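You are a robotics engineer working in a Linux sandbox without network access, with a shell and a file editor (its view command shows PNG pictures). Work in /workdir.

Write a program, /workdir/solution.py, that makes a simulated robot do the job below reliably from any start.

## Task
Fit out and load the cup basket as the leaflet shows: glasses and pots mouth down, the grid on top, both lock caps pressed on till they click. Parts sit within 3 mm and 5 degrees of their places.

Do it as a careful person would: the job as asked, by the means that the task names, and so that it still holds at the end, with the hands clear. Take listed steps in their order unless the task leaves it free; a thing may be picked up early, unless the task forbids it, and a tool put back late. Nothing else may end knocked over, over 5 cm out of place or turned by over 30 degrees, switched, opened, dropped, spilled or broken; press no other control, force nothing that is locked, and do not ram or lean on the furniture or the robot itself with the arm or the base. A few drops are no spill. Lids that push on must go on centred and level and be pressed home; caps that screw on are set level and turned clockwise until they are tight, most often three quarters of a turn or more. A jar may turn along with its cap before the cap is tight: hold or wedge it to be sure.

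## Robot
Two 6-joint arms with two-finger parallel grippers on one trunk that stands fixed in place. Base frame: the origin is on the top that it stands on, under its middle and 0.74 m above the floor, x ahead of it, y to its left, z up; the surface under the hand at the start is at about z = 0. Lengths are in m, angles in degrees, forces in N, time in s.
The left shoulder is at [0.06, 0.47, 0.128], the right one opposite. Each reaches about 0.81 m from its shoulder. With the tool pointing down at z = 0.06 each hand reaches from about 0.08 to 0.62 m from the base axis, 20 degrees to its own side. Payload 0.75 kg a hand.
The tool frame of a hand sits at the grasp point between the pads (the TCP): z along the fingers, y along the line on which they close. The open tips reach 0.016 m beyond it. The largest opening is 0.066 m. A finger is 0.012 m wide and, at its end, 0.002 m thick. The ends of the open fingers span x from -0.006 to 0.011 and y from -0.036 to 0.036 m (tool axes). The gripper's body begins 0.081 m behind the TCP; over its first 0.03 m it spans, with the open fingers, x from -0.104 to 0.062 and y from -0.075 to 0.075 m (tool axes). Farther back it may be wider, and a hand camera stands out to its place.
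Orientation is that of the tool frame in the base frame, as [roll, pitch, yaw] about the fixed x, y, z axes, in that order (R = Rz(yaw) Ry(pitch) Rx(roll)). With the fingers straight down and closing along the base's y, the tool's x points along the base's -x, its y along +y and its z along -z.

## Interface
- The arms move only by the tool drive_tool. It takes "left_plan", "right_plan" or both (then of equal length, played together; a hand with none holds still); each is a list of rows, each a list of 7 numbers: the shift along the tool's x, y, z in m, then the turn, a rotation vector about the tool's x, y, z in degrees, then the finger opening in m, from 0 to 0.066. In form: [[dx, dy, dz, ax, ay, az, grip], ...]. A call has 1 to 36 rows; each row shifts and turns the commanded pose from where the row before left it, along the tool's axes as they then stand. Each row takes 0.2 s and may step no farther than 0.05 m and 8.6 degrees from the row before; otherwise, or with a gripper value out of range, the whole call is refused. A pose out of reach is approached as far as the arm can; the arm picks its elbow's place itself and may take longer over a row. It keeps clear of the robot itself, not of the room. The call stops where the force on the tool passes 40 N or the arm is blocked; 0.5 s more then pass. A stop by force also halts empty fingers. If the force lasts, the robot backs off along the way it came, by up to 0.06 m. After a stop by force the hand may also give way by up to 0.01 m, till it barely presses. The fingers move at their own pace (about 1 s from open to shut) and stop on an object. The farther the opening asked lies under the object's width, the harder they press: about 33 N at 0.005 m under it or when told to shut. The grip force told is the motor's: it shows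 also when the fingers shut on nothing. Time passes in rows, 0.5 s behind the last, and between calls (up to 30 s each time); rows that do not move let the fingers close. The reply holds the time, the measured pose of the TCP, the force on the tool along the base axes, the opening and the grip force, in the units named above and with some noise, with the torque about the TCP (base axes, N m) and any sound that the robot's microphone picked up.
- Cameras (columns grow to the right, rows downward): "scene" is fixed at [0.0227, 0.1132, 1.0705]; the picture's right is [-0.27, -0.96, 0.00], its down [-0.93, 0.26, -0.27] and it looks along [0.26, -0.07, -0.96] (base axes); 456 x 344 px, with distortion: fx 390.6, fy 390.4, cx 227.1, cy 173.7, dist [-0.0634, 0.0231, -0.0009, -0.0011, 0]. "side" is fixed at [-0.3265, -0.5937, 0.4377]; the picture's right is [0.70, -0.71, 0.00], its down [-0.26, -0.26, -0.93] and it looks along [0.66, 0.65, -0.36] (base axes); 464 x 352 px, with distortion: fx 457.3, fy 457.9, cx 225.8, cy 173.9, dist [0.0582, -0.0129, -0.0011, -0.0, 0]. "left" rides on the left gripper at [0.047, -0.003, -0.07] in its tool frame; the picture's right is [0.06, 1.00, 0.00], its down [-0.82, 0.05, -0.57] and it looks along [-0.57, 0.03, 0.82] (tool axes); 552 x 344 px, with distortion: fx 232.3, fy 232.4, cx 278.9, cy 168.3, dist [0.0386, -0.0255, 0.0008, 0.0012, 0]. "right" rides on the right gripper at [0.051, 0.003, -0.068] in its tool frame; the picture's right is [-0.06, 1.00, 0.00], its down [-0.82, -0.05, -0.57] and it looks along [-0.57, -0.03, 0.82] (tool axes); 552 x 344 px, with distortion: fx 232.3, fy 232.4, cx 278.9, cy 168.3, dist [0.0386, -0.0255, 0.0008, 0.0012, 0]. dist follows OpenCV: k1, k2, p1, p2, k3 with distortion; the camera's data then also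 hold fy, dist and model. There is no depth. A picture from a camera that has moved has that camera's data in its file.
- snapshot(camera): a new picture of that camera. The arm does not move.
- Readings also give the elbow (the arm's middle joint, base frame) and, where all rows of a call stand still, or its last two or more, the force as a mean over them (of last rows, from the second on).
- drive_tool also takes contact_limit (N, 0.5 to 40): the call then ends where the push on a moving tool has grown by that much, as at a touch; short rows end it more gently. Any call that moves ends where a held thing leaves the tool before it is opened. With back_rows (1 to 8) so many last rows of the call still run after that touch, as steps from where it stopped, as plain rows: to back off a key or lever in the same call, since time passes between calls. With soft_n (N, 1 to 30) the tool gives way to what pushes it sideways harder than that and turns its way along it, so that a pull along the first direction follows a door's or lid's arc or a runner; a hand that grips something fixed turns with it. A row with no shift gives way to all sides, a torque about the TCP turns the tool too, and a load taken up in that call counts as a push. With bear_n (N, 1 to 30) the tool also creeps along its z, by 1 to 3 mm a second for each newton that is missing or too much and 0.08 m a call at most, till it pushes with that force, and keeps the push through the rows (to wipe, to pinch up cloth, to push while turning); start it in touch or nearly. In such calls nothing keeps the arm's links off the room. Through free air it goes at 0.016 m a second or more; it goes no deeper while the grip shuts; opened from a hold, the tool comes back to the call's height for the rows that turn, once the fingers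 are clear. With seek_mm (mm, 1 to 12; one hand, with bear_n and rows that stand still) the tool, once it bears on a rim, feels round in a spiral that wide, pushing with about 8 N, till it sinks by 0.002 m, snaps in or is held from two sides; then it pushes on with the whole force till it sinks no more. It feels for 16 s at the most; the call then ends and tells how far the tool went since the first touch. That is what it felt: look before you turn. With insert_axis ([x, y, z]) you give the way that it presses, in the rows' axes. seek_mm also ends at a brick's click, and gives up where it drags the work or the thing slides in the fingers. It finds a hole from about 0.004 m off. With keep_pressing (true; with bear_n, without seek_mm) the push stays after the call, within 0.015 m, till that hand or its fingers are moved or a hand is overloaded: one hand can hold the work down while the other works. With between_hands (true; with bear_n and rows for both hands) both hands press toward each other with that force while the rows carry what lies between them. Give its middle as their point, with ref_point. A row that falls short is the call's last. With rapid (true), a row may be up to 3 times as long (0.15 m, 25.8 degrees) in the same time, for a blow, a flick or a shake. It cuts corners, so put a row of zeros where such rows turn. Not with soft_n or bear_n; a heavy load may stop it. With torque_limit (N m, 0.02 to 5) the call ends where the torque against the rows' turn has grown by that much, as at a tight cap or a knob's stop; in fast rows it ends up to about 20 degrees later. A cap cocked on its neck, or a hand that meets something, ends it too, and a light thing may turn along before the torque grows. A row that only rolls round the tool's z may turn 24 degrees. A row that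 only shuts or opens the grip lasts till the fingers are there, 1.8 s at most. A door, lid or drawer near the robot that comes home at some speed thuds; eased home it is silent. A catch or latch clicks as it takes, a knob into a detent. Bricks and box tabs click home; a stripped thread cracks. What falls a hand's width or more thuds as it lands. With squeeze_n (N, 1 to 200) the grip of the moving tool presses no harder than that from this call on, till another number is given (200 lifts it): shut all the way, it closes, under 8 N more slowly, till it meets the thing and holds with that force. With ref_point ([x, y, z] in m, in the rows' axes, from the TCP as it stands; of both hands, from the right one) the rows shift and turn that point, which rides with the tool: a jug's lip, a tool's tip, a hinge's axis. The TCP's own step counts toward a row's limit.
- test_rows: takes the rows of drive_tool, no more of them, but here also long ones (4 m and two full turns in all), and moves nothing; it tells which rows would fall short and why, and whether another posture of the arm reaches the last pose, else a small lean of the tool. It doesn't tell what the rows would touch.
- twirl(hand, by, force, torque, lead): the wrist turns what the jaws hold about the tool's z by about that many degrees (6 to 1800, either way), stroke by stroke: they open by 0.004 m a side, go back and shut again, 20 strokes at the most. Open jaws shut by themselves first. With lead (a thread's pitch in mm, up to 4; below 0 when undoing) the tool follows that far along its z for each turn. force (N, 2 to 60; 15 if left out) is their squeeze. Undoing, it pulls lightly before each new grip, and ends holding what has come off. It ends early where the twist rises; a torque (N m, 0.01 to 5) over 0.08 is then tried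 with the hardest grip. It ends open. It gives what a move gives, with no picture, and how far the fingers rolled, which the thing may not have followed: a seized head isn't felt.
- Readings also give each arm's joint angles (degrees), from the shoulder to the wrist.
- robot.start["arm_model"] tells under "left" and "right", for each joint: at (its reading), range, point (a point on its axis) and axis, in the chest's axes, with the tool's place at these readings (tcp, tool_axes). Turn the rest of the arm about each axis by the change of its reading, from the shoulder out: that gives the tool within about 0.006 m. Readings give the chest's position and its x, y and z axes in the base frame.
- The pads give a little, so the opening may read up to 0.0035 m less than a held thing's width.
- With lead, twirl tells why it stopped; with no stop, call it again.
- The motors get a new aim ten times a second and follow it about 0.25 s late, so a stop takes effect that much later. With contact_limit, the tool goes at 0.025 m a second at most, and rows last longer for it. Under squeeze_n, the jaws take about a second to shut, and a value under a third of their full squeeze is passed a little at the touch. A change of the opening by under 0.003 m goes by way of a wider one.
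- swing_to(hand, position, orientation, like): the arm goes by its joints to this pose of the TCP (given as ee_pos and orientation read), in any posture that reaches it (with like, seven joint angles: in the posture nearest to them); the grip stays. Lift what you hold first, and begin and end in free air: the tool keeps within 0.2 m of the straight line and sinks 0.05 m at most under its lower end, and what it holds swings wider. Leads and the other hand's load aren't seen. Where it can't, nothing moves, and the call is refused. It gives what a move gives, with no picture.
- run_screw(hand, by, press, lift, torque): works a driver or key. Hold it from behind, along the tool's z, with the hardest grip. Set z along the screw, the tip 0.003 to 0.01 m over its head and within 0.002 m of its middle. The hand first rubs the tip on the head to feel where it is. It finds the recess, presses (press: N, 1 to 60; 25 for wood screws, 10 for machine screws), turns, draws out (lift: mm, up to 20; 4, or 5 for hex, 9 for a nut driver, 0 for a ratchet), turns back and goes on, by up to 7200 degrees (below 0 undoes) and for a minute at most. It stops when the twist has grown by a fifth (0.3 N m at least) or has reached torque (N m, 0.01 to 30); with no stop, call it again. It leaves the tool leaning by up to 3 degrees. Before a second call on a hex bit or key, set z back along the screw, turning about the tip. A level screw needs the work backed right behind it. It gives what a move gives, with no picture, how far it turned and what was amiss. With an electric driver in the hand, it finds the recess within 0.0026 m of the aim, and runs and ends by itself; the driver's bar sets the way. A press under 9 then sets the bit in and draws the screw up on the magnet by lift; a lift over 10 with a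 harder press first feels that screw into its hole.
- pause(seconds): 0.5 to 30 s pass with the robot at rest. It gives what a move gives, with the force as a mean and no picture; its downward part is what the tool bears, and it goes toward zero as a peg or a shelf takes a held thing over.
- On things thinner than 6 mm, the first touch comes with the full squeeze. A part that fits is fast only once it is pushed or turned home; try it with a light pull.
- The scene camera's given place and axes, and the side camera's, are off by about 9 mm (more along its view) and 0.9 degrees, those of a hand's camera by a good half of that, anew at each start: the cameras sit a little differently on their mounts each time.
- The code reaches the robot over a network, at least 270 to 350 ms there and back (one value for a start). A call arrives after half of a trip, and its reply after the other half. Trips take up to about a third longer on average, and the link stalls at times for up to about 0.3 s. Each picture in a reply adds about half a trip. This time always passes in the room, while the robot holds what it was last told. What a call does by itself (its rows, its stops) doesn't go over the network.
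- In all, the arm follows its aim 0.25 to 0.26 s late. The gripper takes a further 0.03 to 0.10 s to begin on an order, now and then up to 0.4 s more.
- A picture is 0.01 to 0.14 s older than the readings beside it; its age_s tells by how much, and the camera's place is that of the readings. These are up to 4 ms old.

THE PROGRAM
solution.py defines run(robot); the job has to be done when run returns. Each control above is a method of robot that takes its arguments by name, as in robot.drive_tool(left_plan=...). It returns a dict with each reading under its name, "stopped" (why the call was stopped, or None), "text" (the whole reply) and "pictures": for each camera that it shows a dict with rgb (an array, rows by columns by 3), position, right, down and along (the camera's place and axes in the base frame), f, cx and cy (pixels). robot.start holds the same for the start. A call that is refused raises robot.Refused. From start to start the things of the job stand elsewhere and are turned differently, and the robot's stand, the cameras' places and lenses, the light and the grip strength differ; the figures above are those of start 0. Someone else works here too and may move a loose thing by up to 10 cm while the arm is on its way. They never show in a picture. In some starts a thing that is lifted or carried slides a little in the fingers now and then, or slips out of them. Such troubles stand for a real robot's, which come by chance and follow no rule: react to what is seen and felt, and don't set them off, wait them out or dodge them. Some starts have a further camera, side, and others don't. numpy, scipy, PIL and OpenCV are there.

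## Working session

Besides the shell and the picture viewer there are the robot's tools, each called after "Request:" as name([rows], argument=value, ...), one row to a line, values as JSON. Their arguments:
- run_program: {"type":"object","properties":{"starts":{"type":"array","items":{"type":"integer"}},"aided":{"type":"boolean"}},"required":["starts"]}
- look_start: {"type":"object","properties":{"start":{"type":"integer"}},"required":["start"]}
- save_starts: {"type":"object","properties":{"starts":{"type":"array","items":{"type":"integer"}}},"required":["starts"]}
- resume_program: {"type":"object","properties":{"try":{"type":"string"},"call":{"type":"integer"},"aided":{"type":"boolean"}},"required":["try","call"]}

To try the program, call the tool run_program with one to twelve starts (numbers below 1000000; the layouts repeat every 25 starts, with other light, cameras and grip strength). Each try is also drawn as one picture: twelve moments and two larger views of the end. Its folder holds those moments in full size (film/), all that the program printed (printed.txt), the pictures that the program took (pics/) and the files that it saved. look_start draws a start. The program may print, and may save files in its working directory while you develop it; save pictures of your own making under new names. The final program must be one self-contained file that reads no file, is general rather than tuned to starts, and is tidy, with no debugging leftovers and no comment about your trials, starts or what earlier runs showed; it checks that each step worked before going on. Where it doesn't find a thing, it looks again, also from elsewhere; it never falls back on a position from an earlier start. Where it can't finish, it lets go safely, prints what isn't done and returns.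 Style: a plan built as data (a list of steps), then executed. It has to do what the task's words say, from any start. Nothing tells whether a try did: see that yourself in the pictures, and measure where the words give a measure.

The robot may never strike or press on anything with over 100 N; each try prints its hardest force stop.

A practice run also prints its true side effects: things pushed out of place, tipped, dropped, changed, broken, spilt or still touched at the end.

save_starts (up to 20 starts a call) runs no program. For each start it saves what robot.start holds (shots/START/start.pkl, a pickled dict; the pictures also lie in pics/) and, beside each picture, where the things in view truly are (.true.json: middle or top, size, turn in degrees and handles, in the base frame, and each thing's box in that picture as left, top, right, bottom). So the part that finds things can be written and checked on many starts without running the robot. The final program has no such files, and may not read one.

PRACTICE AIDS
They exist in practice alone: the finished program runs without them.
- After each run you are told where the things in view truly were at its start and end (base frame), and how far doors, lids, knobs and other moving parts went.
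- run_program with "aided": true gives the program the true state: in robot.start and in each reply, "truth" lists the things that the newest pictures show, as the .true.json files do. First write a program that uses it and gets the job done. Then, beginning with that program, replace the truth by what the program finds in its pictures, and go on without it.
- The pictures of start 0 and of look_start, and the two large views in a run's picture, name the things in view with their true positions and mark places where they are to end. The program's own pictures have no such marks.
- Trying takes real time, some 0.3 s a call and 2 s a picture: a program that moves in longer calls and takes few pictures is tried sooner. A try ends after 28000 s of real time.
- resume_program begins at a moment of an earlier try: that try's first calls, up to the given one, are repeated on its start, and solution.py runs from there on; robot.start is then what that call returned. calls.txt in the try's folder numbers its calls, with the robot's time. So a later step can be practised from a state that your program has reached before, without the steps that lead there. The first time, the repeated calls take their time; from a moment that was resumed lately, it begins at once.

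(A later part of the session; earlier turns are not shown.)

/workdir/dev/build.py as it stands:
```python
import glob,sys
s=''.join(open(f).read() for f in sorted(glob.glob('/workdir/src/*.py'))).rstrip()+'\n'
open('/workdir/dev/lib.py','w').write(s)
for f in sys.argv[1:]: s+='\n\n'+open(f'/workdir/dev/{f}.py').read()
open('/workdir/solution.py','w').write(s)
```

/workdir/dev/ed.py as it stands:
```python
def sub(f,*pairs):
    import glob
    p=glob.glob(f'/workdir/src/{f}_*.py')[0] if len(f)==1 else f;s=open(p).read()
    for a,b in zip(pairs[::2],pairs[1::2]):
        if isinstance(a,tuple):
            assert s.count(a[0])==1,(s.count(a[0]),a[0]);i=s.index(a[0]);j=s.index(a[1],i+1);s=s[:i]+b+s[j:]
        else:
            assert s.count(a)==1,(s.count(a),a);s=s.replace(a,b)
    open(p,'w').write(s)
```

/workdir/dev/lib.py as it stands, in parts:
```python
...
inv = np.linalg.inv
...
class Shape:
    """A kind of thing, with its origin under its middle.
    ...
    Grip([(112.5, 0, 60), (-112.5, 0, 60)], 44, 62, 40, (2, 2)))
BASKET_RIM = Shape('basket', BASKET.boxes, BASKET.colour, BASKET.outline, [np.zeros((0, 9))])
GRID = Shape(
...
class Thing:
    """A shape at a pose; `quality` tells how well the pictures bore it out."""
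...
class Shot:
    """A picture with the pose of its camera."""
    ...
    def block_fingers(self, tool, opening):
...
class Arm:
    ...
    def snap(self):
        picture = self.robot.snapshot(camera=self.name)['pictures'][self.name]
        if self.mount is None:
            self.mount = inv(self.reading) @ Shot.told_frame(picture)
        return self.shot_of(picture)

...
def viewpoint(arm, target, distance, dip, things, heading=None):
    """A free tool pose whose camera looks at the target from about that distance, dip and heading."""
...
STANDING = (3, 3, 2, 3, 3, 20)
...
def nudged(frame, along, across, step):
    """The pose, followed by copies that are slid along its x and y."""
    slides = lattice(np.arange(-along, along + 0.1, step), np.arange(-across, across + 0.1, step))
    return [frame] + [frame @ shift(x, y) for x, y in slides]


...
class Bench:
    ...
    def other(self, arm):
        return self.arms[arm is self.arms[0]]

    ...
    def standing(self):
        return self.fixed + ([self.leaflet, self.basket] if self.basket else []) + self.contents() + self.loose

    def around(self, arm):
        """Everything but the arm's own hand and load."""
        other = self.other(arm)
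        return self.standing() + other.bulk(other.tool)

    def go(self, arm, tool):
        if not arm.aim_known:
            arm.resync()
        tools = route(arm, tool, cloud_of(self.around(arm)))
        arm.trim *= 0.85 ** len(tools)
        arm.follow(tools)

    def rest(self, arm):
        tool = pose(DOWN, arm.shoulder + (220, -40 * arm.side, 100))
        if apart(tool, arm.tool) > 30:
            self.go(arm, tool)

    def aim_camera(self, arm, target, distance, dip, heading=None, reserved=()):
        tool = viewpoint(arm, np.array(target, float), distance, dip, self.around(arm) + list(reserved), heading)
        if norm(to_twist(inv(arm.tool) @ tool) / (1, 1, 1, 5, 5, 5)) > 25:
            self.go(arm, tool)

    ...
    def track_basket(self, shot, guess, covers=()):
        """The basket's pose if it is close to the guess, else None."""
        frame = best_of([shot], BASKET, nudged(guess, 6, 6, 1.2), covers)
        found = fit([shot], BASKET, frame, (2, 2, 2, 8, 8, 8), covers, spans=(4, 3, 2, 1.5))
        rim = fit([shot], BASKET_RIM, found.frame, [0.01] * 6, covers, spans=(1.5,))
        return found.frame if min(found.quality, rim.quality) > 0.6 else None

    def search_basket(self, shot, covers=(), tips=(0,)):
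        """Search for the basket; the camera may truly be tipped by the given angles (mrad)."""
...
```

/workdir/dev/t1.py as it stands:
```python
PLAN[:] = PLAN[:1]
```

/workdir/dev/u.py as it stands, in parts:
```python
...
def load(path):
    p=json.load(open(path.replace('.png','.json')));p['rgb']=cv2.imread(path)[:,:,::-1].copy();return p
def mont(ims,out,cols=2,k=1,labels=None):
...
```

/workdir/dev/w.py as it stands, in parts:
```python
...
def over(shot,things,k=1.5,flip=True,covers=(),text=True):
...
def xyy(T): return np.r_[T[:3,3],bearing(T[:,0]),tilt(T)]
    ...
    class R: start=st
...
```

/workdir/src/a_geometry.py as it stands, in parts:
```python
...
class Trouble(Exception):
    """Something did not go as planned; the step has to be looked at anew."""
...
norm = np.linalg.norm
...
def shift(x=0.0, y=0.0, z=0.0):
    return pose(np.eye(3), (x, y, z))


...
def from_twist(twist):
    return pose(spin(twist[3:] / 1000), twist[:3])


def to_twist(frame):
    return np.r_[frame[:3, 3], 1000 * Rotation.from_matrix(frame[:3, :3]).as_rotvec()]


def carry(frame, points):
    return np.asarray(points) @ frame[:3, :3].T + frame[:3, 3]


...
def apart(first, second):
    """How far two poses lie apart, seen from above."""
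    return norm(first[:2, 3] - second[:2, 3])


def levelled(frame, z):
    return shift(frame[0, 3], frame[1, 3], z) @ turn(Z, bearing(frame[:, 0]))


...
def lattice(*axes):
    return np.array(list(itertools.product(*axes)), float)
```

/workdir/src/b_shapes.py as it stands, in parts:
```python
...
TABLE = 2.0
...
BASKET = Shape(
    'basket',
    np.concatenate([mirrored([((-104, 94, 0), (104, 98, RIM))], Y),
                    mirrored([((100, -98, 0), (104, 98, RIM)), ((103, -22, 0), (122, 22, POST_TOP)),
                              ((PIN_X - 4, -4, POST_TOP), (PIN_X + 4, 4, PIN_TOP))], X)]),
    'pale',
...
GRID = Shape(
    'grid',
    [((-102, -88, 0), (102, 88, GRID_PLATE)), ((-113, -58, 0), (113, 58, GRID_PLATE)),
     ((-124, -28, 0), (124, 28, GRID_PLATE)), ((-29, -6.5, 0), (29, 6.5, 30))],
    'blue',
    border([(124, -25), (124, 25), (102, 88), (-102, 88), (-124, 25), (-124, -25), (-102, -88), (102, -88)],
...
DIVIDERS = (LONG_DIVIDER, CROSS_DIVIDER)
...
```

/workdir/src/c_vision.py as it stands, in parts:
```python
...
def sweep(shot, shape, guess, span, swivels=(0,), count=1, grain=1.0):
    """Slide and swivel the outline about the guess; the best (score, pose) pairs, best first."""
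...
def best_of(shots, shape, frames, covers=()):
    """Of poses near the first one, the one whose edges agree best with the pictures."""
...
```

Request:
run_program(starts=[0,3,7], aided=true)

```text
start 0: the program ran to its end; ended at 68 s after 41 calls; force stops 0; side effects: none; picture: runs/016_start0/film.png
truly, at the start (base frame, m): 
truly, at the end (base frame, m): 
67 the hands disagree on the basket
run
    job.calibrate()
    ~~~~~~~~~~~~~^^
  File "solution.py", line 1232, in g
    r = f(*a, **k)
  File "solution.py", line 965, in calibrate
    self.align_waists()
    ~~~~~~~~~~~~~~~~~^^
  File "solution.py", line 1005, in align_waists
    raise Trouble('the hands disagree on the basket')
<run_path>.Trouble: the hands disagree on the basket

end t=67 cpu=8 shots=25

start 3: the program ran to its end; ended at 70 s after 41 calls; force stops 0; side effects: none; picture: runs/016_start3/film.png
truly, at the start (base frame, m): 
truly, at the end (base frame, m): 
68 the basket is not made out
ine 1217, in run
    job.calibrate()
    ~~~~~~~~~~~~~^^
  File "solution.py", line 1232, in g
    r = f(*a, **k)
  File "solution.py", line 965, in calibrate
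    self.align_waists()
    ~~~~~~~~~~~~~~~~~^^
  File "solution.py", line 999, in align_waists
    raise Trouble('the basket is not made out')
<run_path>.Trouble: the basket is not made out

end t=68 cpu=9 shots=25

start 7: the program ran to its end; ended at 297 s after 139 calls; force stops 0; side effects: long divider is still touched; picture: runs/016_start7/film.png
truly, at the start (base frame, m): 
truly, at the end (base frame, m): 
296 the basket is not made out
   ~~~~~~~~^^^^^^^^^^^^^^^^^
  File "solution.py", line 1166, in put
    self.measure_load(arm)
    ~~~~~~~~~~~~~~~~~^^^^^
  File "solution.py", line 1142, in measure_load
    shots = self.paired_views(arm)
  File "solution.py", line 941, in paired_views
    raise Trouble('the basket is not made out')
<run_path>.Trouble: the basket is not made out

end t=296 cpu=30 shots=65
```

```bash
cd /workdir && cat >> dev/w.py <<'E'
import lib as _lib
SHAPES={v.name:v for k,v in vars(_lib).items() if isinstance(v,Shape) and k!='BASKET_RIM'};SHAPES['rim']=BASKET_RIM
def _things(L): return [Thing(Shape('hand',b) if b is not None else SHAPES[n],f) for n,f,b in L]
class Run:
    def __init__(s,name):
        s.d=glob.glob(f'runs/{name}')[-1] if '_' in name else name;s.SH,s.F=pickle.load(open(s.d+'/fits.pkl','rb'))
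    def shot(s,n,frame=None,covers=()):
        m=s.SH[n];p=dict(m,rgb=cv2.imread(f'{s.d}/sh/{n}.jpg')[:,:,::-1].copy());sh=Shot(p,m['frame'] if frame is None else frame);sh.n=n
        if 'mount' in m: sh.tool=sh.frame@inv(m['mount']);sh.block_fingers(sh.tool,m['width'])
        sh.covers=_things(covers);return sh
    def fit(s,i):
        f=s.F[i];return [s.shot(*x) for x in f['shots']],SHAPES[f['shape']],f,_things(f['covers'])
    def ims(s,i,k=1.4,guess=False):
        S,shape,f,c=s.fit(i);out=[]
        for sh in S:
            im=over(sh,[Thing(shape,f['guess' if guess else 'frame'],f['q'])],k,covers=c,text=False);cv2.putText(im,'%s #%d sh%d q%.2f'%(s.d[5:],i,sh.n,f['q']),(4,16),0,.5,(255,255,0),1);out.append(im)
        return out
E
cat > dev/show.py <<'E'
# show.py [k=1.4] [c=2] run fit fit sN ... run2 ...
from w import *
ims=[];k=1.4;c=2
for a in sys.argv[1:]:
    if a[:2]=='k=': k=float(a[2:])
    elif a[:2]=='c=': c=int(a[2:])
    elif '_' in a: R=Run(a)
    elif a[0]=='s':
        im=cv2.resize(R.shot(int(a[1:])).picture['rgb'][::-1,::-1],None,fx=k,fy=k,interpolation=cv2.INTER_CUBIC);cv2.putText(im,R.d[5:]+' '+a,(4,16),0,.5,(255,255,0),1);ims.append(im)
    else: ims+=R.ims(int(a),k)
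mont(ims,'v/a.png',c)
E
tail -42 runs/016_start0/log.txt | head -24; grep -v '^ *File\|^   ' runs/016_start3/log.txt | tail -12;  grep -v 'detect\|track_b\|search_b' runs/016_start7/log.txt | cut -c1-700| sed -n '20,90p'
```

```text
  44     fit#22 track_basket basket [16] q0.96 [-0.2  0.1 -0.   0.   0.4 -1.7]
  44     fit#23 track_basket rim [16] q0.92 
  44    go right [198.9  12.5 191.7] [ 79.  59.  61. -15.  76.  50.]
  48     fit#25 track_basket basket [17] q0.96 [-0.1  0.3 -0.4  1.2  3.1  1.6]
  48     fit#26 track_basket rim [17] q0.89 
  48    go right [233.4  26.9 186.2] [74. 50. 45. -7. 86. 43.]
  52     fit#27 track_basket basket [18] q0.96 [-0.4  0.4  0.3 -1.1 -0.3  0.7]
  52     fit#28 track_basket rim [18] q0.90 
  52    go right [270.5  31.5 174.9] [67. 39. 28. -1. 98. 13.]
  55     fit#29 track_basket basket [19] q0.99 [ 0.6  0.3  0.3  0.2 -0.1  0.4]
  55     fit#30 track_basket rim [19] q0.99 
  55    go right [292.  -14.2 203.9] [ 61.  54.  50.   5.  85. -30.]
  58     fit#31 track_basket basket [20] q0.98 [ 0.5  0.3  0.6  0.   0.3 -1.2]
  58     fit#32 track_basket rim [20] q0.96 
  58    go right [293.1 -97.8 170.1] [ 48.  78.  96.  31.  49. -59.]
  61     fit#33 track_basket basket [21] q0.91 [ 0.1 -0.3 -0.1  2.5 -2.  -3.1]
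  61     fit#34 track_basket rim [21] q0.80 
  61    go right [233.3 -22.8 154.7] [ 72.  70.  86. -11.  49.  23.]
  64     fit#35 track_basket basket [22] q0.96 [-0.2 -0.4 -0.   0.9 -1.9 -0.4]
  64     fit#36 track_basket rim [22] q0.88 
  64    go right [226.5 -90.5 219.4] [66. 85. 92.  0. 56. -0.]
  67     fit#37 track_basket basket [23] q0.85 [ 3.6  2.9 -5.9 -8.5  9.5 14.7]
  67     fit#38 track_basket rim [23] q0.61 
  67     fit#39 track_basket basket [24] q0.93 [ 1.   0.3  0.5  3.6 -1.7 -1.4]
  66     fit#33 track_basket rim [22] q0.96 
  66    go right [291.9 -97.5 223.2] [58. 81. 86.  0. 57. -0.]
  68     fit#34 track_basket basket [23] q0.61 [ 4.8 -6.9 -8.3 10.5  9.9 23.2]
  68     fit#35 track_basket rim [23] q0.09 
  68     fit#37 track_basket basket [23] q0.52 [ 1.8 -2.8 -5.3 21.4  3.8 -4.5]
  68     fit#38 track_basket rim [23] q0.04 
  68     fit#39 track_basket basket [24] q0.96 [ 1.1  0.4 -0.9 -2.1  3.2 -2.5]
  68     fit#40 track_basket rim [24] q0.90 
  68 TROUBLE the basket is not made out
  68 Traceback (most recent call last):
<run_path>.Trouble: the basket is not made out

  66    go right [ 326.4 -168.7  224.5] [48. 88. 94.  0. 57. -1.]
  68 CAL [array([ 16.,   0., -14., -72.,  -8., -51.]), array([ 44.,  -4.,  -2., -57., -52.,  83.])] [408.8 -28.4  -5.8 -90.4   0.9] leaflet [ 556.4 -124.9    0.     0.    30. ] [ 0. -9.]
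  68 STEP long divider (0, 32, 4.0, 0) cpu 8
  68    go left [280.  430.1 228. ] [-10. 104. 104.   0.  91. -10.]
  74    go right [ 280.  -429.9  228. ] [ 10. 104. 104.   0.  91.  10.]
  78    go left [145.9 285.6 290.9] [-65. 104.  91.   0. 107.   1.]
  82    go left [454.3 305.1 283.4] [-23.  65.  51.  -0. 102.   0.]
  87    go left [374.7 264.9 290.9] [-33.  70.  56.   0. 109.   1.]
  90    go left [456.2 305.1 283.4] [-23.  65.  50.  -0. 102.   0.]
  94    go left [280.  430.1 228. ] [-10. 104. 104.   0.  91. -10.]
  99    go right [ 250.7 -183.   276.5] [ 56.  78.  68.  -0. 104.  -1.]
 103    go right [ 451.5 -316.5  276.5] [ 21.  61.  45.  -0. 111.  -1.]
 107    go right [ 356.9 -400.3  276.5] [ 13.  85.  77.  -0. 103.  -1.]
 110    go right [ 442.8 -234.1  276.5] [ 32.  53.  32.  -0. 115.  -1.]
 113    go right [ 165.8 -356.3  276.5] [ 47. 113. 100.  -0. 108.  -1.]
 117    go right [ 280.  -429.9  228. ] [ 10. 104. 104.   0.  91.  10.]
 122    go left [106.4 208.  290.9] [-80.  92.  81.   0. 106.   1.]
 126    go left [280.  430.1 228. ] [-10. 104. 104.   0.  91. -10.]
 132    go right [ 407.  -352.7  276.5] [ 19.  73.  63.  -0. 106.  -1.]
 135    go right [ 387.5 -192.5  270.5] [40. 66. 54.  0. 99. -1.]
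 138    go right [ 280.  -429.9  228. ] [ 10. 104. 104.   0.  91.  10.]
 143    go left [367.2  85.7 271. ] [-51.  57.  41.  -0.  95.   0.]
 147    go left [378.2 199.6 283.4] [-40.  68.  54.  -0. 101.   1.]
 151    go left [397.6 355.2 290.9] [-19.  75.  62.   0. 108.   1.]
 155    go left [280.  430.1 228. ] [-10. 104. 104.   0.  91. -10.]
 158    go right [ 279.3 -356.2  276.5] [ 27.  96.  88.  -0. 103.  -1.]
 161    go right [ 288.  -173.3  276.5] [ 52.  72.  60.  -0. 106.  -1.]
 165    go right [ 280.  -429.9  228. ] [ 10. 104. 104.   0.  91.  10.]
 169    go left [270.7  65.4 283.4] [-62.  58.  40.  -0. 105.   0.]
 174    go left [281.5 180.7 290.9] [-53.  73.  59.   0. 108.   1.]
 177    go left [270.4 360.2 290.9] [-28.  97.  86.   0. 106.   1.]
 181    go left [280.  430.1 228. ] [-10. 104. 104.   0.  91. -10.]
 184    go right [ 156.6 -362.6  276.5] [ 48. 115. 102.  -0. 109.  -2.]
 188    go right [ 165.7 -175.9  276.5] [ 70.  84.  75.  -0. 103.  -1.]
 191    go right [ 280.  -429.9  228. ] [ 10. 104. 104.   0.  91.  10.]
 196    go left [165.4  35.5 290.9] [-76.  51.  27.   0. 119.   0.]
 201    go left [161.8 184.9 290.9] [-70.  85.  74.   0. 106.   1.]
 205    go left [149.8 369.6 290.9] [-48. 116.  99.   0. 112.   1.]
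 209    go left [280.  430.1 228. ] [-10. 104. 104.   0.  91. -10.]
 213    go right [ 503.1 -359.3  270.5] [ 14.  59.  44.   0. 102.  -1.]
 216    go right [ 484.2 -203.7  259.8] [32. 56. 41.  0. 93. -1.]
 220    go right [ 280.  -429.9  228. ] [ 10. 104. 104.   0.  91.  10.]
 225    go left [461.5  97.6 253.8] [-43.  51.  36.  -0.  86.   0.]
 229    go left [472.5 210.3 271. ] [-32.  59.  43.  -0.  94.   0.]
 233    go left [491.6 361.5 283.4] [-14.  61.  44.  -0. 104.   0.]
 236    go left [280.  430.1 228. ] [-10. 104. 104.   0.  91. -10.]
 240    go right [  64.4 -365.9  276.5] [ 88. 123. 105.  -0. 112.  -2.]
 245    go right [  64.4 -209.9  270.5] [89. 99. 91.  0. 95. -1.]
 249    go right [ 280.  -429.9  228. ] [ 10. 104. 104.   0.  91.  10.]
 254    go left [ 92.4 134.9 253.8] [-80.  95.  93.  -7.  74.  22.]
 259    go left [ 70.9 184.1 290.9] [-89.  88.  78.   1. 106.  14.]
 262    go left [ 63.6 339.  293.3] [-89. 112.  97.   0. 118.   1.]
 266 MAP long divider [112. 192.   5. 148.] 0.92; long divider [127. 197.   4. 148.] 0.92; shot glass [ 266. -160.    0.   -0.] 0.74; cream pot [ 357. -315.    1.    0.] 0.93; sauce pot [ 288. -282.   -1.    0.] 0.85; cream pot [ 193. -341.   -1.   -0.] 0.69; sauce pot [ 386. -228.    1.    0.] 0.78; lock cap [ 293. -343.    1.    0.] 0.80; shot glass [ 481. -298.    3.   -0.] 0.82; cream pot [ 467. -215.    3.    0.] 0.95; sauce pot [ 500. -414.   -1.    0.] 0.77; shot glass [ 388. -390.    4.    0.] 0.85; lock cap [200. -75.   1.  -0.] 0.55; long divider [449. 202.   5. 109.] 0.88; cross divider [499. 244.   4. 109.] 0.72; cross divider [528. 254.   5. 108.] 0.78 missing ['grid']
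 266    go left [280.  430.1 228. ] [-10. 104. 104.   0.  91. -10.]
 272    go right [262.6 -42.2 184.6] [ 78.  64.  74. -35.  73.  83.]
 276   pick left [448.6 201.6   5.  108.6   0.1] lean 28 at [ 0.  0. 34.] cost 2.8
 276    go left [430.3 257.1 155.1] [-20.  75.  93. -26.  57.  63.]
 280     fit#77 pick long divider [61] q0.87 [-0.9 -0.1  0.2  1.5 -0.1 -1.9]
 283    settle left [ 0.   0.1 -0.6 -1.   7.1  7.4] F [-3.1  2.2  1. ]
 283     fit#78 pick long divider [62] q0.85 [-6.8  0.   0.5  1.  -0.3  0.5]
 285    settle left [-0.1  0.6  1.4 -3.6  2.3  5.1] F [ 4.4 -2.8 -1.1]
 288    settle left [-0.3  0.5 -0.5 -4.2  3.1  5.1] F [ 1.3 -0.2  2. ]
 290    grip left 0 3.1 F [-0.6  0.6  4.3]
 292    go left [440.8 -26.5 111.3] [-47.  34.  35. -20.  69.  48.]
 296 TROUBLE the basket is not made out
 296 Traceback (most recent call last):
  File "solution.py", line 1268, in run
    try: _run(robot)
         ~~~~^^^^^^^
  File "solution.py", line 1219, in run
    job.do(step)
```

```bash
cd /workdir && grep 'fit#' runs/016_start7/log.txt | tail -5; ./py dev/show.py k=1.3 016_start7 s26 77 78 79 81 016_start0 37
```

```text
 283     fit#78 pick long divider [62] q0.85 [-6.8  0.   0.5  1.  -0.3  0.5]
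 296     fit#79 track_basket basket [63] q0.94 [-0.1  0.5 -0.2 -2.8 -5.2 11.2]
 296     fit#80 track_basket rim [63] q0.93 
 296     fit#81 track_basket basket [64] q0.95 [-1.4  0.2  1.4 -1.1  7.3 -0.7]
 296     fit#82 track_basket rim [64] q0.40 
```

View /workdir/v/a.png

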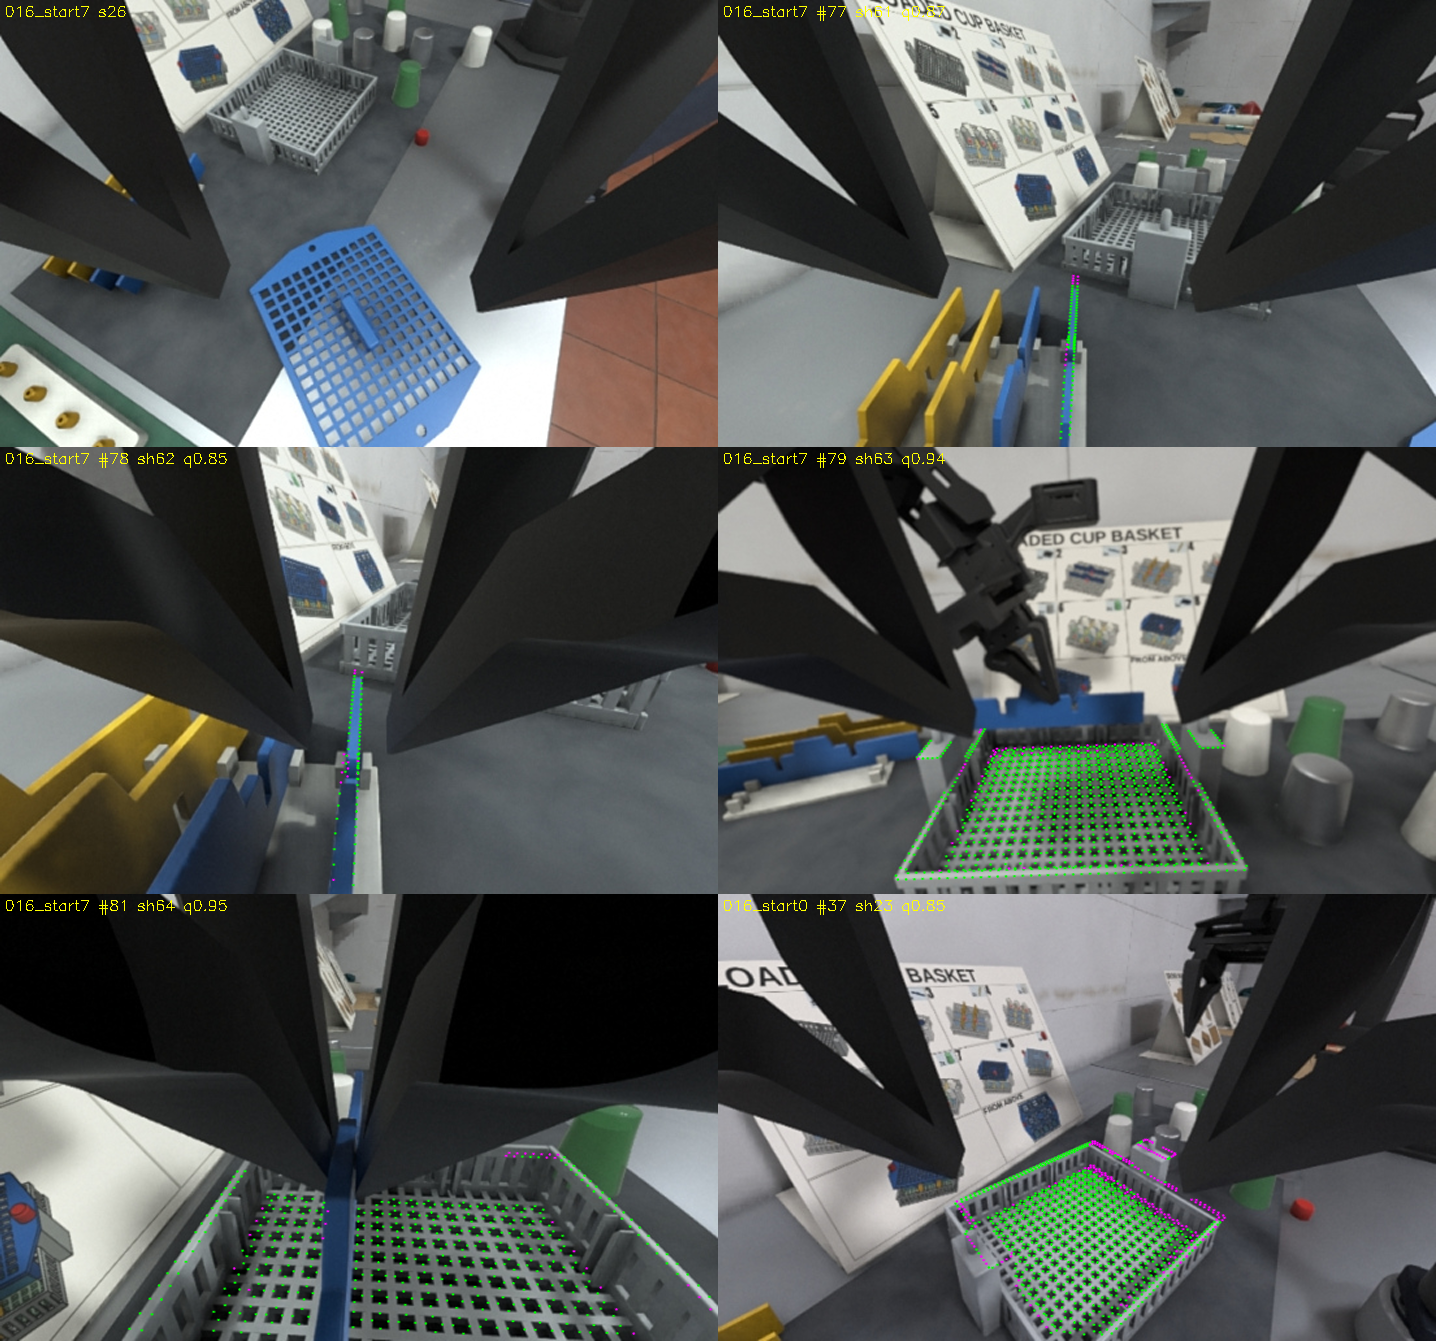

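```bash
cd /workdir && ./py - <<'E'
from ed import sub
sub('b','class Round(Shape):','''class Plate(Shape):
    """A level plate of one colour: where its side faces the eye, the lower edge bounds it."""

    def edges(self, eye):
        rows = super().edges(eye)
        rows[((eye - rows[:, :3]) * rows[:, 6:]).sum(1) > 0, 2] = 0
        return rows


class Round(Shape):''','GRID = Shape(','GRID = Plate(')
sub('f',('    def track_basket','    def paired_views'),'''    def track_basket(self, shot, guess, covers):
        """Fit the basket, which has to be less than half a mesh from the guess."""
        frame = best_of([shot], BASKET, nudged(guess, 5, 5, 1), covers)
        return fit([shot], BASKET, frame, (2, 2, 2, 8, 8, 8), covers, spans=(4, 3, 2, 1.5))

    def basket_guesses(self, shot, covers, tips):
        """The basket's known pose, then the results of a search with the camera tipped by these mrad."""
        told, known, options = shot.frame, levelled(self.basket.frame, TABLE), []
        yield known
        for about_x, about_y in lattice(tips, tips):
            error = known @ from_twist(np.array([0, 0, 0, about_x, about_y, 0])) @ inv(known)
            shot.frame = error @ told
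            score, frame = sweep(shot, BASKET, known, 140, range(-40, 41, 2), grain=1.5)[0]
            options.append((score, inv(error) @ frame))
        shot.frame = told
        slack = np.r_[6, 6, 3, 8, 8, 20] + max(tips) * np.r_[0.1, 0.1, 0.1, 0.5, 0.5, 0.2]
        for _, frame in sorted(options, key=lambda option: -option[0])[:4]:
            yield fit([shot], BASKET_RIM, frame, slack, covers, spans=(6, 4, 3, 2)).frame

    def sight_basket(self, shot, covers=(), tips=(0,)):
        """The basket's pose in a picture that shows most of it, or None. The rim tells a true fit from a mesh off."""
        best = Thing(BASKET, None, 0.55)
        for guess in self.basket_guesses(shot, covers, tips):
            frame = self.track_basket(shot, guess, covers).frame
            rim = fit([shot], BASKET_RIM, frame, [0.01] * 6, covers, spans=(1.5,))
            best = max(best, rim, key=lambda thing: thing.quality)
            if best.quality > 0.78:
                break
        return best.frame

''','''        if own is None:
            raise Trouble('the basket is not made out')
        self.basket.frame = own
''','''        if own.quality < 0.3:
            raise Trouble('the basket is not made out')
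        self.basket.frame = own.frame
''','far.frame = own @','far.frame = own.frame @',
'''            if len(views) < 2:
                frame = self.search_basket(shot, tips=(0, -70, 70))
            else:
                frame = self.sight_basket(shot)
''','''            frame = self.sight_basket(shot, tips=(0, -70, 70) if len(views) < 2 else (0,))
''','''        return shown.mean() > 0.85 and''','''        return shown.mean() > (0.6 if shape is GRID else 0.85) and''',
'''        arm = self.arms[int(spot[1] < 0)]
        self.rest(self.other(arm))
''','''        arm = self.arms[int(spot[1] < 0)]
        if norm(self.other(arm).tool[:2, 3] - spot[:2]) < 330:
            self.rest(self.other(arm))
''')
sub('e','LOOK_BACK = shift(z=-120)','LOOK_BACK = shift(0, 25, -120)')
sub('g','''        shot = arm.snap()
        thing = fit([shot], shape, best_of([shot], shape, nudged(hold.frame, 9, 9, 1)), STANDING, self.standing())''','''        first = arm.snap()
        thing = fit([first], shape, best_of([first], shape, nudged(hold.frame, 12, 9, 1)), STANDING, self.standing())''',
'''        thing = fit([shot], shape, best_of([shot], shape, nudged(thing.frame, 3, 3, 0.6)), STANDING, self.standing(),
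                    spans=(5, 3, 2))''','''        thing = fit([first, shot], shape, thing.frame, STANDING, self.standing(), spans=(8, 5, 3, 2))
        thing = fit([shot], shape, thing.frame, np.divide(STANDING, 10), self.standing(), spans=(3, 2))''',
'''        self.rest(move.arm)
        self.aim_camera(self.other(move.arm), carry(self.basket.frame, 35 * Z), 290, 38 if shape in DIVIDERS else 46,
                        heading, reserved)''','''        watcher = self.other(move.arm)
        tool = viewpoint(watcher, carry(self.basket.frame, 35 * Z), 290, 46, self.standing() + reserved, heading)
        if norm(to_twist(inv(watcher.tool) @ tool) / (1, 1, 1, 5, 5, 5)) > 25:
            if apart(move.arm.tool, self.basket.frame) < 300:
                self.rest(move.arm)
            self.go(watcher, tool)''')
sub('f','''heading=None, reserved=()):
        tool = viewpoint(arm, np.array(target, float), distance, dip, self.around(arm) + list(reserved), heading)
        if norm(to_twist(inv(arm.tool) @ tool) / (1, 1, 1, 5, 5, 5)) > 25:
            self.go(arm, tool)
''','''heading=None):
        self.go(arm, viewpoint(arm, np.array(target, float), distance, dip, self.around(arm), heading))
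''')
E
echo "PLAN[:] = PLAN[:5]" > dev/t1.py; python3 dev/build.py dbg t1; cat > dev/t.py <<'E'
from w import *
R=Run('016_start7');sh=R.shot(26)
for sc,fr in sweep(sh,GRID,shift(160,250,2),200,range(0,180,2),3):
    f=fit([sh],GRID,best_of([sh],GRID,nudged(fr,12,6,1.2)),STANDING);print(sc,xyy(fr),xyy(f.frame),f.quality)
E
./py dev/t.py; grep 'detect grid' runs/016_start7/log.txt
```

```text
0.7540490627288818 [164.56 237.84   2.   148.     0.  ] [164.08 238.4    2.38 148.31   0.74] 1.0
0.23373252153396606 [245.14 313.85   2.    60.     0.  ] [235.32 304.54   6.93  58.27   0.1 ] 0.304635761589404
0.20432955026626587 [102.23 145.1    2.   148.     0.  ] [104.99 146.37   1.8  146.19   0.08] 0.19909502262443438
 209     fit#72 detect grid [50] q0.93 [-0.2 -0.3  0.3 -5.9  9.6  7.4]
```

Request:
run_program(starts=[0,3,4,5], aided=true)

```text
start 0: the program ran to its end; ended at 174 s after 90 calls; force stops 0; side effects: none; picture: runs/017_start0/film.png
truly, at the start (base frame, m): 
truly, at the end (base frame, m): 
173 the long divider is not where it was
k)
  File "solution.py", line 1218, in do
    self.pick(move.arm, move.thing, move.take)
    ~~~~~~~~~^^^^^^^^^^^^^^^^^^^^^^^^^^^^^^^^^
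  File "solution.py", line 1241, in g
    r = f(*a, **k)
  File "solution.py", line 1129, in pick
    raise Trouble(f'the {shape.name} is not where it was')
<run_path>.Trouble: the long divider is not where it was

end t=173 cpu=11 shots=44

start 3: the program ran to its end; ended at 66 s after 41 calls; force stops 0; side effects: none; picture: runs/017_start3/film.png
truly, at the start (base frame, m): 
truly, at the end (base frame, m): 
65 the basket is not made out
ne 1226, in run
    job.calibrate()
    ~~~~~~~~~~~~~^^
  File "solution.py", line 1241, in g
    r = f(*a, **k)
  File "solution.py", line 973, in calibrate
    self.align_waists()
    ~~~~~~~~~~~~~~~~~^^
  File "solution.py", line 1004, in align_waists
    raise Trouble('the basket is not made out')
<run_path>.Trouble: the basket is not made out

end t=65 cpu=4 shots=25

start 4: the program ran to its end; ended at 168 s after 94 calls; force stops 0; side effects: none; picture: runs/017_start4/film.png
truly, at the start (base frame, m): 
truly, at the end (base frame, m): 
167 the long divider is not where it was
k)
  File "solution.py", line 1218, in do
    self.pick(move.arm, move.thing, move.take)
    ~~~~~~~~~^^^^^^^^^^^^^^^^^^^^^^^^^^^^^^^^^
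  File "solution.py", line 1241, in g
    r = f(*a, **k)
  File "solution.py", line 1129, in pick
    raise Trouble(f'the {shape.name} is not where it was')
<run_path>.Trouble: the long divider is not where it was

end t=167 cpu=8 shots=49

start 5: the program ran to its end; ended at 324 s after 174 calls; force stops 0; side effects: none; picture: runs/017_start5/film.png
truly, at the start (base frame, m): 
truly, at the end (base frame, m): 
322 the cream pot is out of reach
tion.py", line 1277, in run
    try: _run(robot)
         ~~~~^^^^^^^
  File "solution.py", line 1228, in run
    job.do(step)
    ~~~~~~^^^^^^
  File "solution.py", line 1241, in g
    r = f(*a, **k)
  File "solution.py", line 1215, in do
    raise Trouble(f'the {step.shape.name} is out of reach')
<run_path>.Trouble: the cream pot is out of reach

end t=322 cpu=14 shots=73
```

```bash
cd /workdir; for s in 0 4; do grep 'MAP\|CAL\|pick\|detect long\|detect cross' runs/017_start$s/log.txt | cut -c1-800; done; grep 'fit#' runs/017_start3/log.txt | tail -6; sed -n '/pick left/,$p' runs/017_start5/log.txt | grep -v 'track_basket\| go \|rim \|^  File' | head -50
```

```text
  66 CAL [array([-24.,  -1.,   4.,  12., -40.,  78.]), array([  1.,  -6.,  -2., -27.,  36.,  43.])] [ 291.7   62.1   -3.6 -105.9    0.6] leaflet [446.5   6.2   0.    0.   30. ] [  0. -12.]
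  83     fit#47 detect long divider [27] q0.93 [ 0.9 -0.5  1.7 -4.4  0.1 -3.7]
  83     fit#48 detect long divider [27] q0.67 [-0.6 -0.  -1.5 -1.3 -0.1 -3.7]
  83     fit#49 detect long divider [27] q0.35 [ 1.2  0.5 -0.2 -1.9  0.  -0.3]
  83     fit#50 detect long divider [27] q0.41 [ 0.  -0.7 -0.4 -2.2 -0.  22. ]
  83     fit#51 detect long divider [27] q0.14 [ 4.4 -1.2  0.  -1.4  0.  -7.1]
  83     fit#52 detect cross divider [27] q0.84 [-0.  -0.1 -0.8 -1.7  0.3 -2.6]
  83     fit#53 detect cross divider [27] q0.82 [-0.1  0.1 -2.1 -2.7  0.6 -5.2]
  83     fit#54 detect cross divider [27] q0.31 [ 1.8  2.5 -0.5 -0.4 -0.1 -7.7]
 108 MAP lock cap [135. 100.   2.  -0.] 0.82; shot glass [ 376. -220.    4.   -0.] 0.84; cream pot [ 342. -135.    2.   -0.] 0.92; sauce pot [ 270. -149.   -3.    0.] 0.68; shot glass [ 147. -135.    1.    0.] 0.86; cream pot [ 126. -304.    1.    0.] 0.82; cream pot [ 273. -253.    1.    0.] 0.94; sauce pot [ 111. -234.   -0.    0.] 0.74; lock cap [  89. -142.    1.   -0.] 0.60; shot glass [ 259. -334.    2.   -0.] 0.90; sauce pot [ 370. -311.   -0.   -0.] 0.91; long divider [365. 376.   7.  80.] 0.93; long divider [395. 370.   4.  80.] 0.67; cross divider [424. 365.   4.  80.] 0.84; cross divider [455. 360.   3.  80.] 0.82; grid [229. 368.   3.  86.] 0.97 missing []
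 120   pick left [365.1 376.2   6.7  79.8   0.3] lean 0 at [ 0.  0. 34.] cost 8.8
 125     fit#73 pick long divider [33] q0.55 [ 1.1  0.3 -2.4 -2.8  0.4 -1.3]
 128     fit#74 pick long divider [33, 34] q0.75 [ 0.1  0.3  3.2  0.9 -0.7  2.8]
 128     fit#75 pick long divider [34] q0.95 [0.1 0.  0.  0.1 0.  0.5]
 168   pick left [394.9 370.3   3.5  79.8   0.1] lean 0 at [ 0.  0. 34.] cost 9.5
 173     fit#92 pick long divider [43] q0.48 [ 1.   0.9 -1.6 -0.9  0.3 -0.7]
    self.pick(move.arm, move.thing, move.take)
  File "solution.py", line 1129, in pick
  60 CAL [array([-5., -1., -5., 10., 41., -4.]), array([17., -4., -3., -7.,  8.,  5.])] [362.2  64.1  -4.2 -77.8   0.9] leaflet [546.2  15.1   0.    0.   30. ] [-9.  0.]
  78     fit#41 detect long divider [27] q0.92 [-0.2  0.7  2.6  3.5 -0.3 19.3]
  78     fit#42 detect long divider [27] q0.86 [-0.5  1.4  0.8  1.4 -0.3 17.2]
  78     fit#43 detect cross divider [27] q0.85 [ 0.4  0.  -0.4 -0.3  0.4 16.3]
  78     fit#44 detect cross divider [27] q0.89 [-0.6  0.6 -0.4 -0.7  0.7 15.8]
 157 MAP sauce pot [ 539. -291.    0.    0.] 0.91; shot glass [154. -49.  -1.   0.] 0.82; cream pot [ 294. -122.   -1.    0.] 1.00; sauce pot [ 373. -221.   -1.    0.] 0.82; sauce pot [ 371. -133.   -1.   -0.] 0.87; cream pot [ 484. -130.   -1.    0.] 0.99; cream pot [ 184. -253.   -3.   -0.] 0.67; lock cap [ 191. -192.    0.   -0.] 0.66; shot glass [ 375. -306.    2.    0.] 0.89; shot glass [ 454. -214.    0.   -0.] 0.81; lock cap [157. 114.   0.  -0.] 0.67; long divider [516. 341.   8.  85.] 0.92; long divider [547. 338.   6.  85.] 0.86; cross divider [577. 335.   5.  85.] 0.85; cross divider [607. 333.   5.  85.] 0.89; grid [227. 348.   4.  89.] 1.00 missing []
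 163   pick left [516.3 340.6   7.6  85.1   0.2] lean 0 at [ 0.  0. 34.] cost 9.3
 167     fit#81 pick long divider [48] q0.44 [-0.5  0.2 -3.6 -3.   0.4 -5.1]
    self.pick(move.arm, move.thing, move.take)
  File "solution.py", line 1129, in pick
  65     fit#36 track_basket basket [23] q0.61 [ 3.9 -4.7 -7.2  7.7 12.  28.1]
  65     fit#37 sight_basket rim [23] q0.08 
  65     fit#39 track_basket basket [23] q0.53 [ 1.4 -2.3 -5.  19.7  4.1 -3.4]
  65     fit#40 sight_basket rim [23] q0.05 
  65     fit#41 track_basket basket [24] q0.97 [-0.1  0.6 -0.7 -1.7  3.  -1.3]
  65     fit#42 sight_basket rim [24] q0.92 
 119   pick left [396.8 341.    6.1  67.8   0.2] lean 0 at [ 0.  0. 34.] cost 9.1
 123     fit#74 pick long divider [33] q0.76 [ 0.8  0.2 -1.4 -4.5  0.5 -3.7]
 126    settle left [ 0.4 -1.4 -2.3  5.3 -1.6 -2.3] F [1.  0.5 1.7]
 126     fit#75 pick long divider [33, 34] q0.81 [ 0.2  0.3  1.4  3.3 -0.9  4. ]
 126     fit#76 pick long divider [34] q0.94 [ 0.1  0.  -0.1  0.1  0.   0.9]
 128    settle left [ 0.3  0.7  0.  -3.5 -1.8  2.5] F [-3.5  1.1  0.4]
 132    settle left [-0.2 -0.5  0.3  3.7  2.6  5.7] F [ 1.9 -0.5  0.2]
 134    grip left 0 3.4 F [0.1 0.  1. ]
 144     fit#80 measure_load long divider [36, 35] q0.92 [-0.   0.3  0.3 11.8 -2.1  3.1]
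 148    settle left [ 0.5  0.   0.8 -0.9 -1.2 -0.1] F [-4.2  5.7 -1.8]
 148     fit#84 measure_load long divider [38, 37] q0.92 [ 0.1  0.1 -0.2  2.1 -1.7 -0. ]
 148   miss [ 0.   0.3 41.1  2.8 -3.4 -1.5] F [-4.2  5.7 -1.8] pad [ 1.2  0.1 32.6] w 3.4
 152     fit#88 measure_load long divider [40, 39] q0.89 [ 0.3 -0.1 -0.5 -2.4 -0.6  0.2]
 152   miss [ 0.4  0.2 27.8 -1.3 -2.3 -0.8] F [-0.2 -0.2  1.5] pad [ 0.9  0.1 32.1] w 3.4
 158    grip left 14 14.4 F [-0.3  0.3  1.6]
 162    grip left 66.0 65.9 F [ 2.2 -3.6 -0.7]
 162     fit#92 check long divider [42, 41] q0.89 [0.1 0.1 1.1 4.2 0.8 0.2]
 162   CHECK long divider [0.1 0.1 1.1 4.2 0.8 0.2] q0.89
 162 STEP long divider (0, -32, 4.0, 0) cpu 10
 175   pick left [424.6 327.6   5.   67.8   0.3] lean 0 at [ 0.  0. 34.] cost 9.4
 179     fit#93 pick long divider [43] q0.75 [ 1.8  0.1  0.2 -2.2  0.1 -2.6]
 182    settle left [ 0.2 -1.  -1.   3.   0.5  1.9] F [0.9 0.2 1.6]
 182     fit#94 pick long divider [43, 44] q0.86 [ 0.9 -0.4 -2.2  0.7 -1.1  3.6]
 182     fit#95 pick long divider [44] q0.97 [ 0.1 -0.   0.   0.  -0.   0.7]
 184    settle left [ 0.2 -0.7 -0.9  3.6 -0.1  4.5] F [0.3 0.2 2.1]
 188    settle left [ 0.  -0.9 -0.5  3.6 -0.2  0.7] F [ 0.8 -0.1 -0.1]
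 190    grip left 0 3.4 F [-0.7 -0.6  0.7]
 200     fit#102 measure_load long divider [46, 45] q0.71 [  1.5   0.   -0.1   3.9 -50.2   1. ]
 207    settle left [-0.  -0.2  0.4 -0.  -0.   0.3] F [ 0.8 -2.   0.7]
 207     fit#109 measure_load long divider [48, 47] q0.80 [  0.8   0.1  -1.1   2.8 -25.    0.2]
 207   miss [-0.  -0.2 41.2  2.1  2.6  0.5] F [ 0.8 -2.   0.7] pad [ 1.2  0.  29.5] w 3.4
 211     fit#116 measure_load long divider [50, 49] q0.84 [ 0.5 -0.1 -0.8 -3.9 -0.7 -1.3]
 211   miss [ 0.5 -0.6 28.8 -4.5  3.7 -2.7] F [ 0.7 -0.4  1.7] pad [ 0.7  0.  29.3] w 3.4
 217    grip left 14 14.4 F [ 0.2 -1.1  1.8]
 222    grip left 66.0 65.9 F [-1.1 -0.4 -2.9]
 222     fit#123 check long divider [52] q0.99 [ 0.4  0.1 -0.9  0.2 -1.1 -0.2]
 222   CHECK long divider [ 0.4  0.1 -0.9  0.2 -1.1 -0.2] q0.99
 222 STEP cross divider (34, 0, 4.0, 90) cpu 12
 231   pick left [453.1 318.    5.3  67.7   0.1] lean 0 at [ 0.  0. 34.] cost 9.3
 235     fit#124 pick cross divider [53] q0.75 [-0.7  0.8 -1.  -1.9  0.3  1.4]
 238    settle left [-0.6 -0.2 -1.6  0.7 -1.1  2.7] F [ 0.5 -0.6  1.2]
 238     fit#125 pick cross divider [53, 54] q0.81 [-0.8  0.2  1.2  1.4 -0.3  0.3]
 238     fit#126 pick cross divider [54] q0.90 [-0.1  0.  -0.   0.1 -0.   0.4]
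 240    settle left [-0.8  0.7 -0.2 -3.1  1.3  1.7] F [ 1.6 -0.3  0.7]
 242    settle left [-0.3 -0.8 -0.7  0.4  1.2 -2.1] F [0.6 0.3 1.3]
 244    grip left 0 3.4 F [ 0.  -0.1  3.2]
 251     fit#130 measure_load cross divider [56, 55] q0.89 [ 0.6  0.4  1.  12.3 -1.   0.6]
 258    settle left [-0.2 -0.1 -0.2  1.8  0.2 -0. ] F [ 0.  -2.2  0.3]
 258     fit#134 measure_load cross divider [58, 57] q0.90 [ 0.   0.3 -0.5  7.6 -0.   1.3]
 258   miss [ 0.3  0.2 43.2  6.3 -0.6  1.4] F [ 0.  -2.2  0.3] pad [-0.4  0.  32.6] w 3.4
```

```bash
cd /workdir && grep 'CHECK\|measure_load' runs/017_start5/log.txt | tail -8; grep 'rim' runs/017_start5/log.txt | tail -28 | awk '{printf "%s %s %s; ", $2,$5,$6}'; ./py dev/show.py k=1.3 017_start0 92 017_start4 81 017_start3 39 017_start5 102
```

```text
 251     fit#130 measure_load cross divider [56, 55] q0.89 [ 0.6  0.4  1.  12.3 -1.   0.6]
 258     fit#134 measure_load cross divider [58, 57] q0.90 [ 0.   0.3 -0.5  7.6 -0.   1.3]
 262     fit#138 measure_load cross divider [60, 59] q0.89 [-0.2  0.2  0.3  6.6 -2.  -1. ]
 273   CHECK cross divider [-0.1 -0.2  0.5  5.4  1.3  0.9] q0.85
 303     fit#149 measure_load cross divider [66, 65] q0.90 [ 0.5  0.2  0.5  5.  -0.5  1.3]
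 308     fit#153 measure_load cross divider [68, 67] q0.89 [-0.2 -0.  -0.2  0.8 -0.3  0.7]
 312     fit#157 measure_load cross divider [70, 69] q0.87 [ 0.   0.   0.4 -0.2  0.2 -0.4]
 322   CHECK cross divider [-0.4 -0.3  0.5  7.   1.3  0.1] q0.84
fit#30 [18] q0.93; fit#32 [19] q0.98; fit#34 [20] q1.00; fit#36 [21] q0.89; fit#38 [22] q0.95; fit#40 [23] q0.53; fit#43 [23] q0.88; fit#45 [24] q0.99; fit#78 [35] q0.94; fit#82 [37] q0.94; fit#86 [39] q0.96; fit#90 [41] q0.97; fit#97 [45] q0.47; fit#100 [45] q0.95; fit#104 [47] q0.48; fit#107 [47] q0.88; fit#111 [49] q0.48; fit#114 [49] q0.89; fit#118 [51] q0.49; fit#121 [51] q0.43; fit#128 [55] q1.00; fit#132 [57] q0.98; fit#136 [59] q0.98; fit#140 [61] q1.00; fit#147 [65] q0.97; fit#151 [67] q0.93; fit#155 [69] q0.97; fit#159 [71] q0.99; 
```

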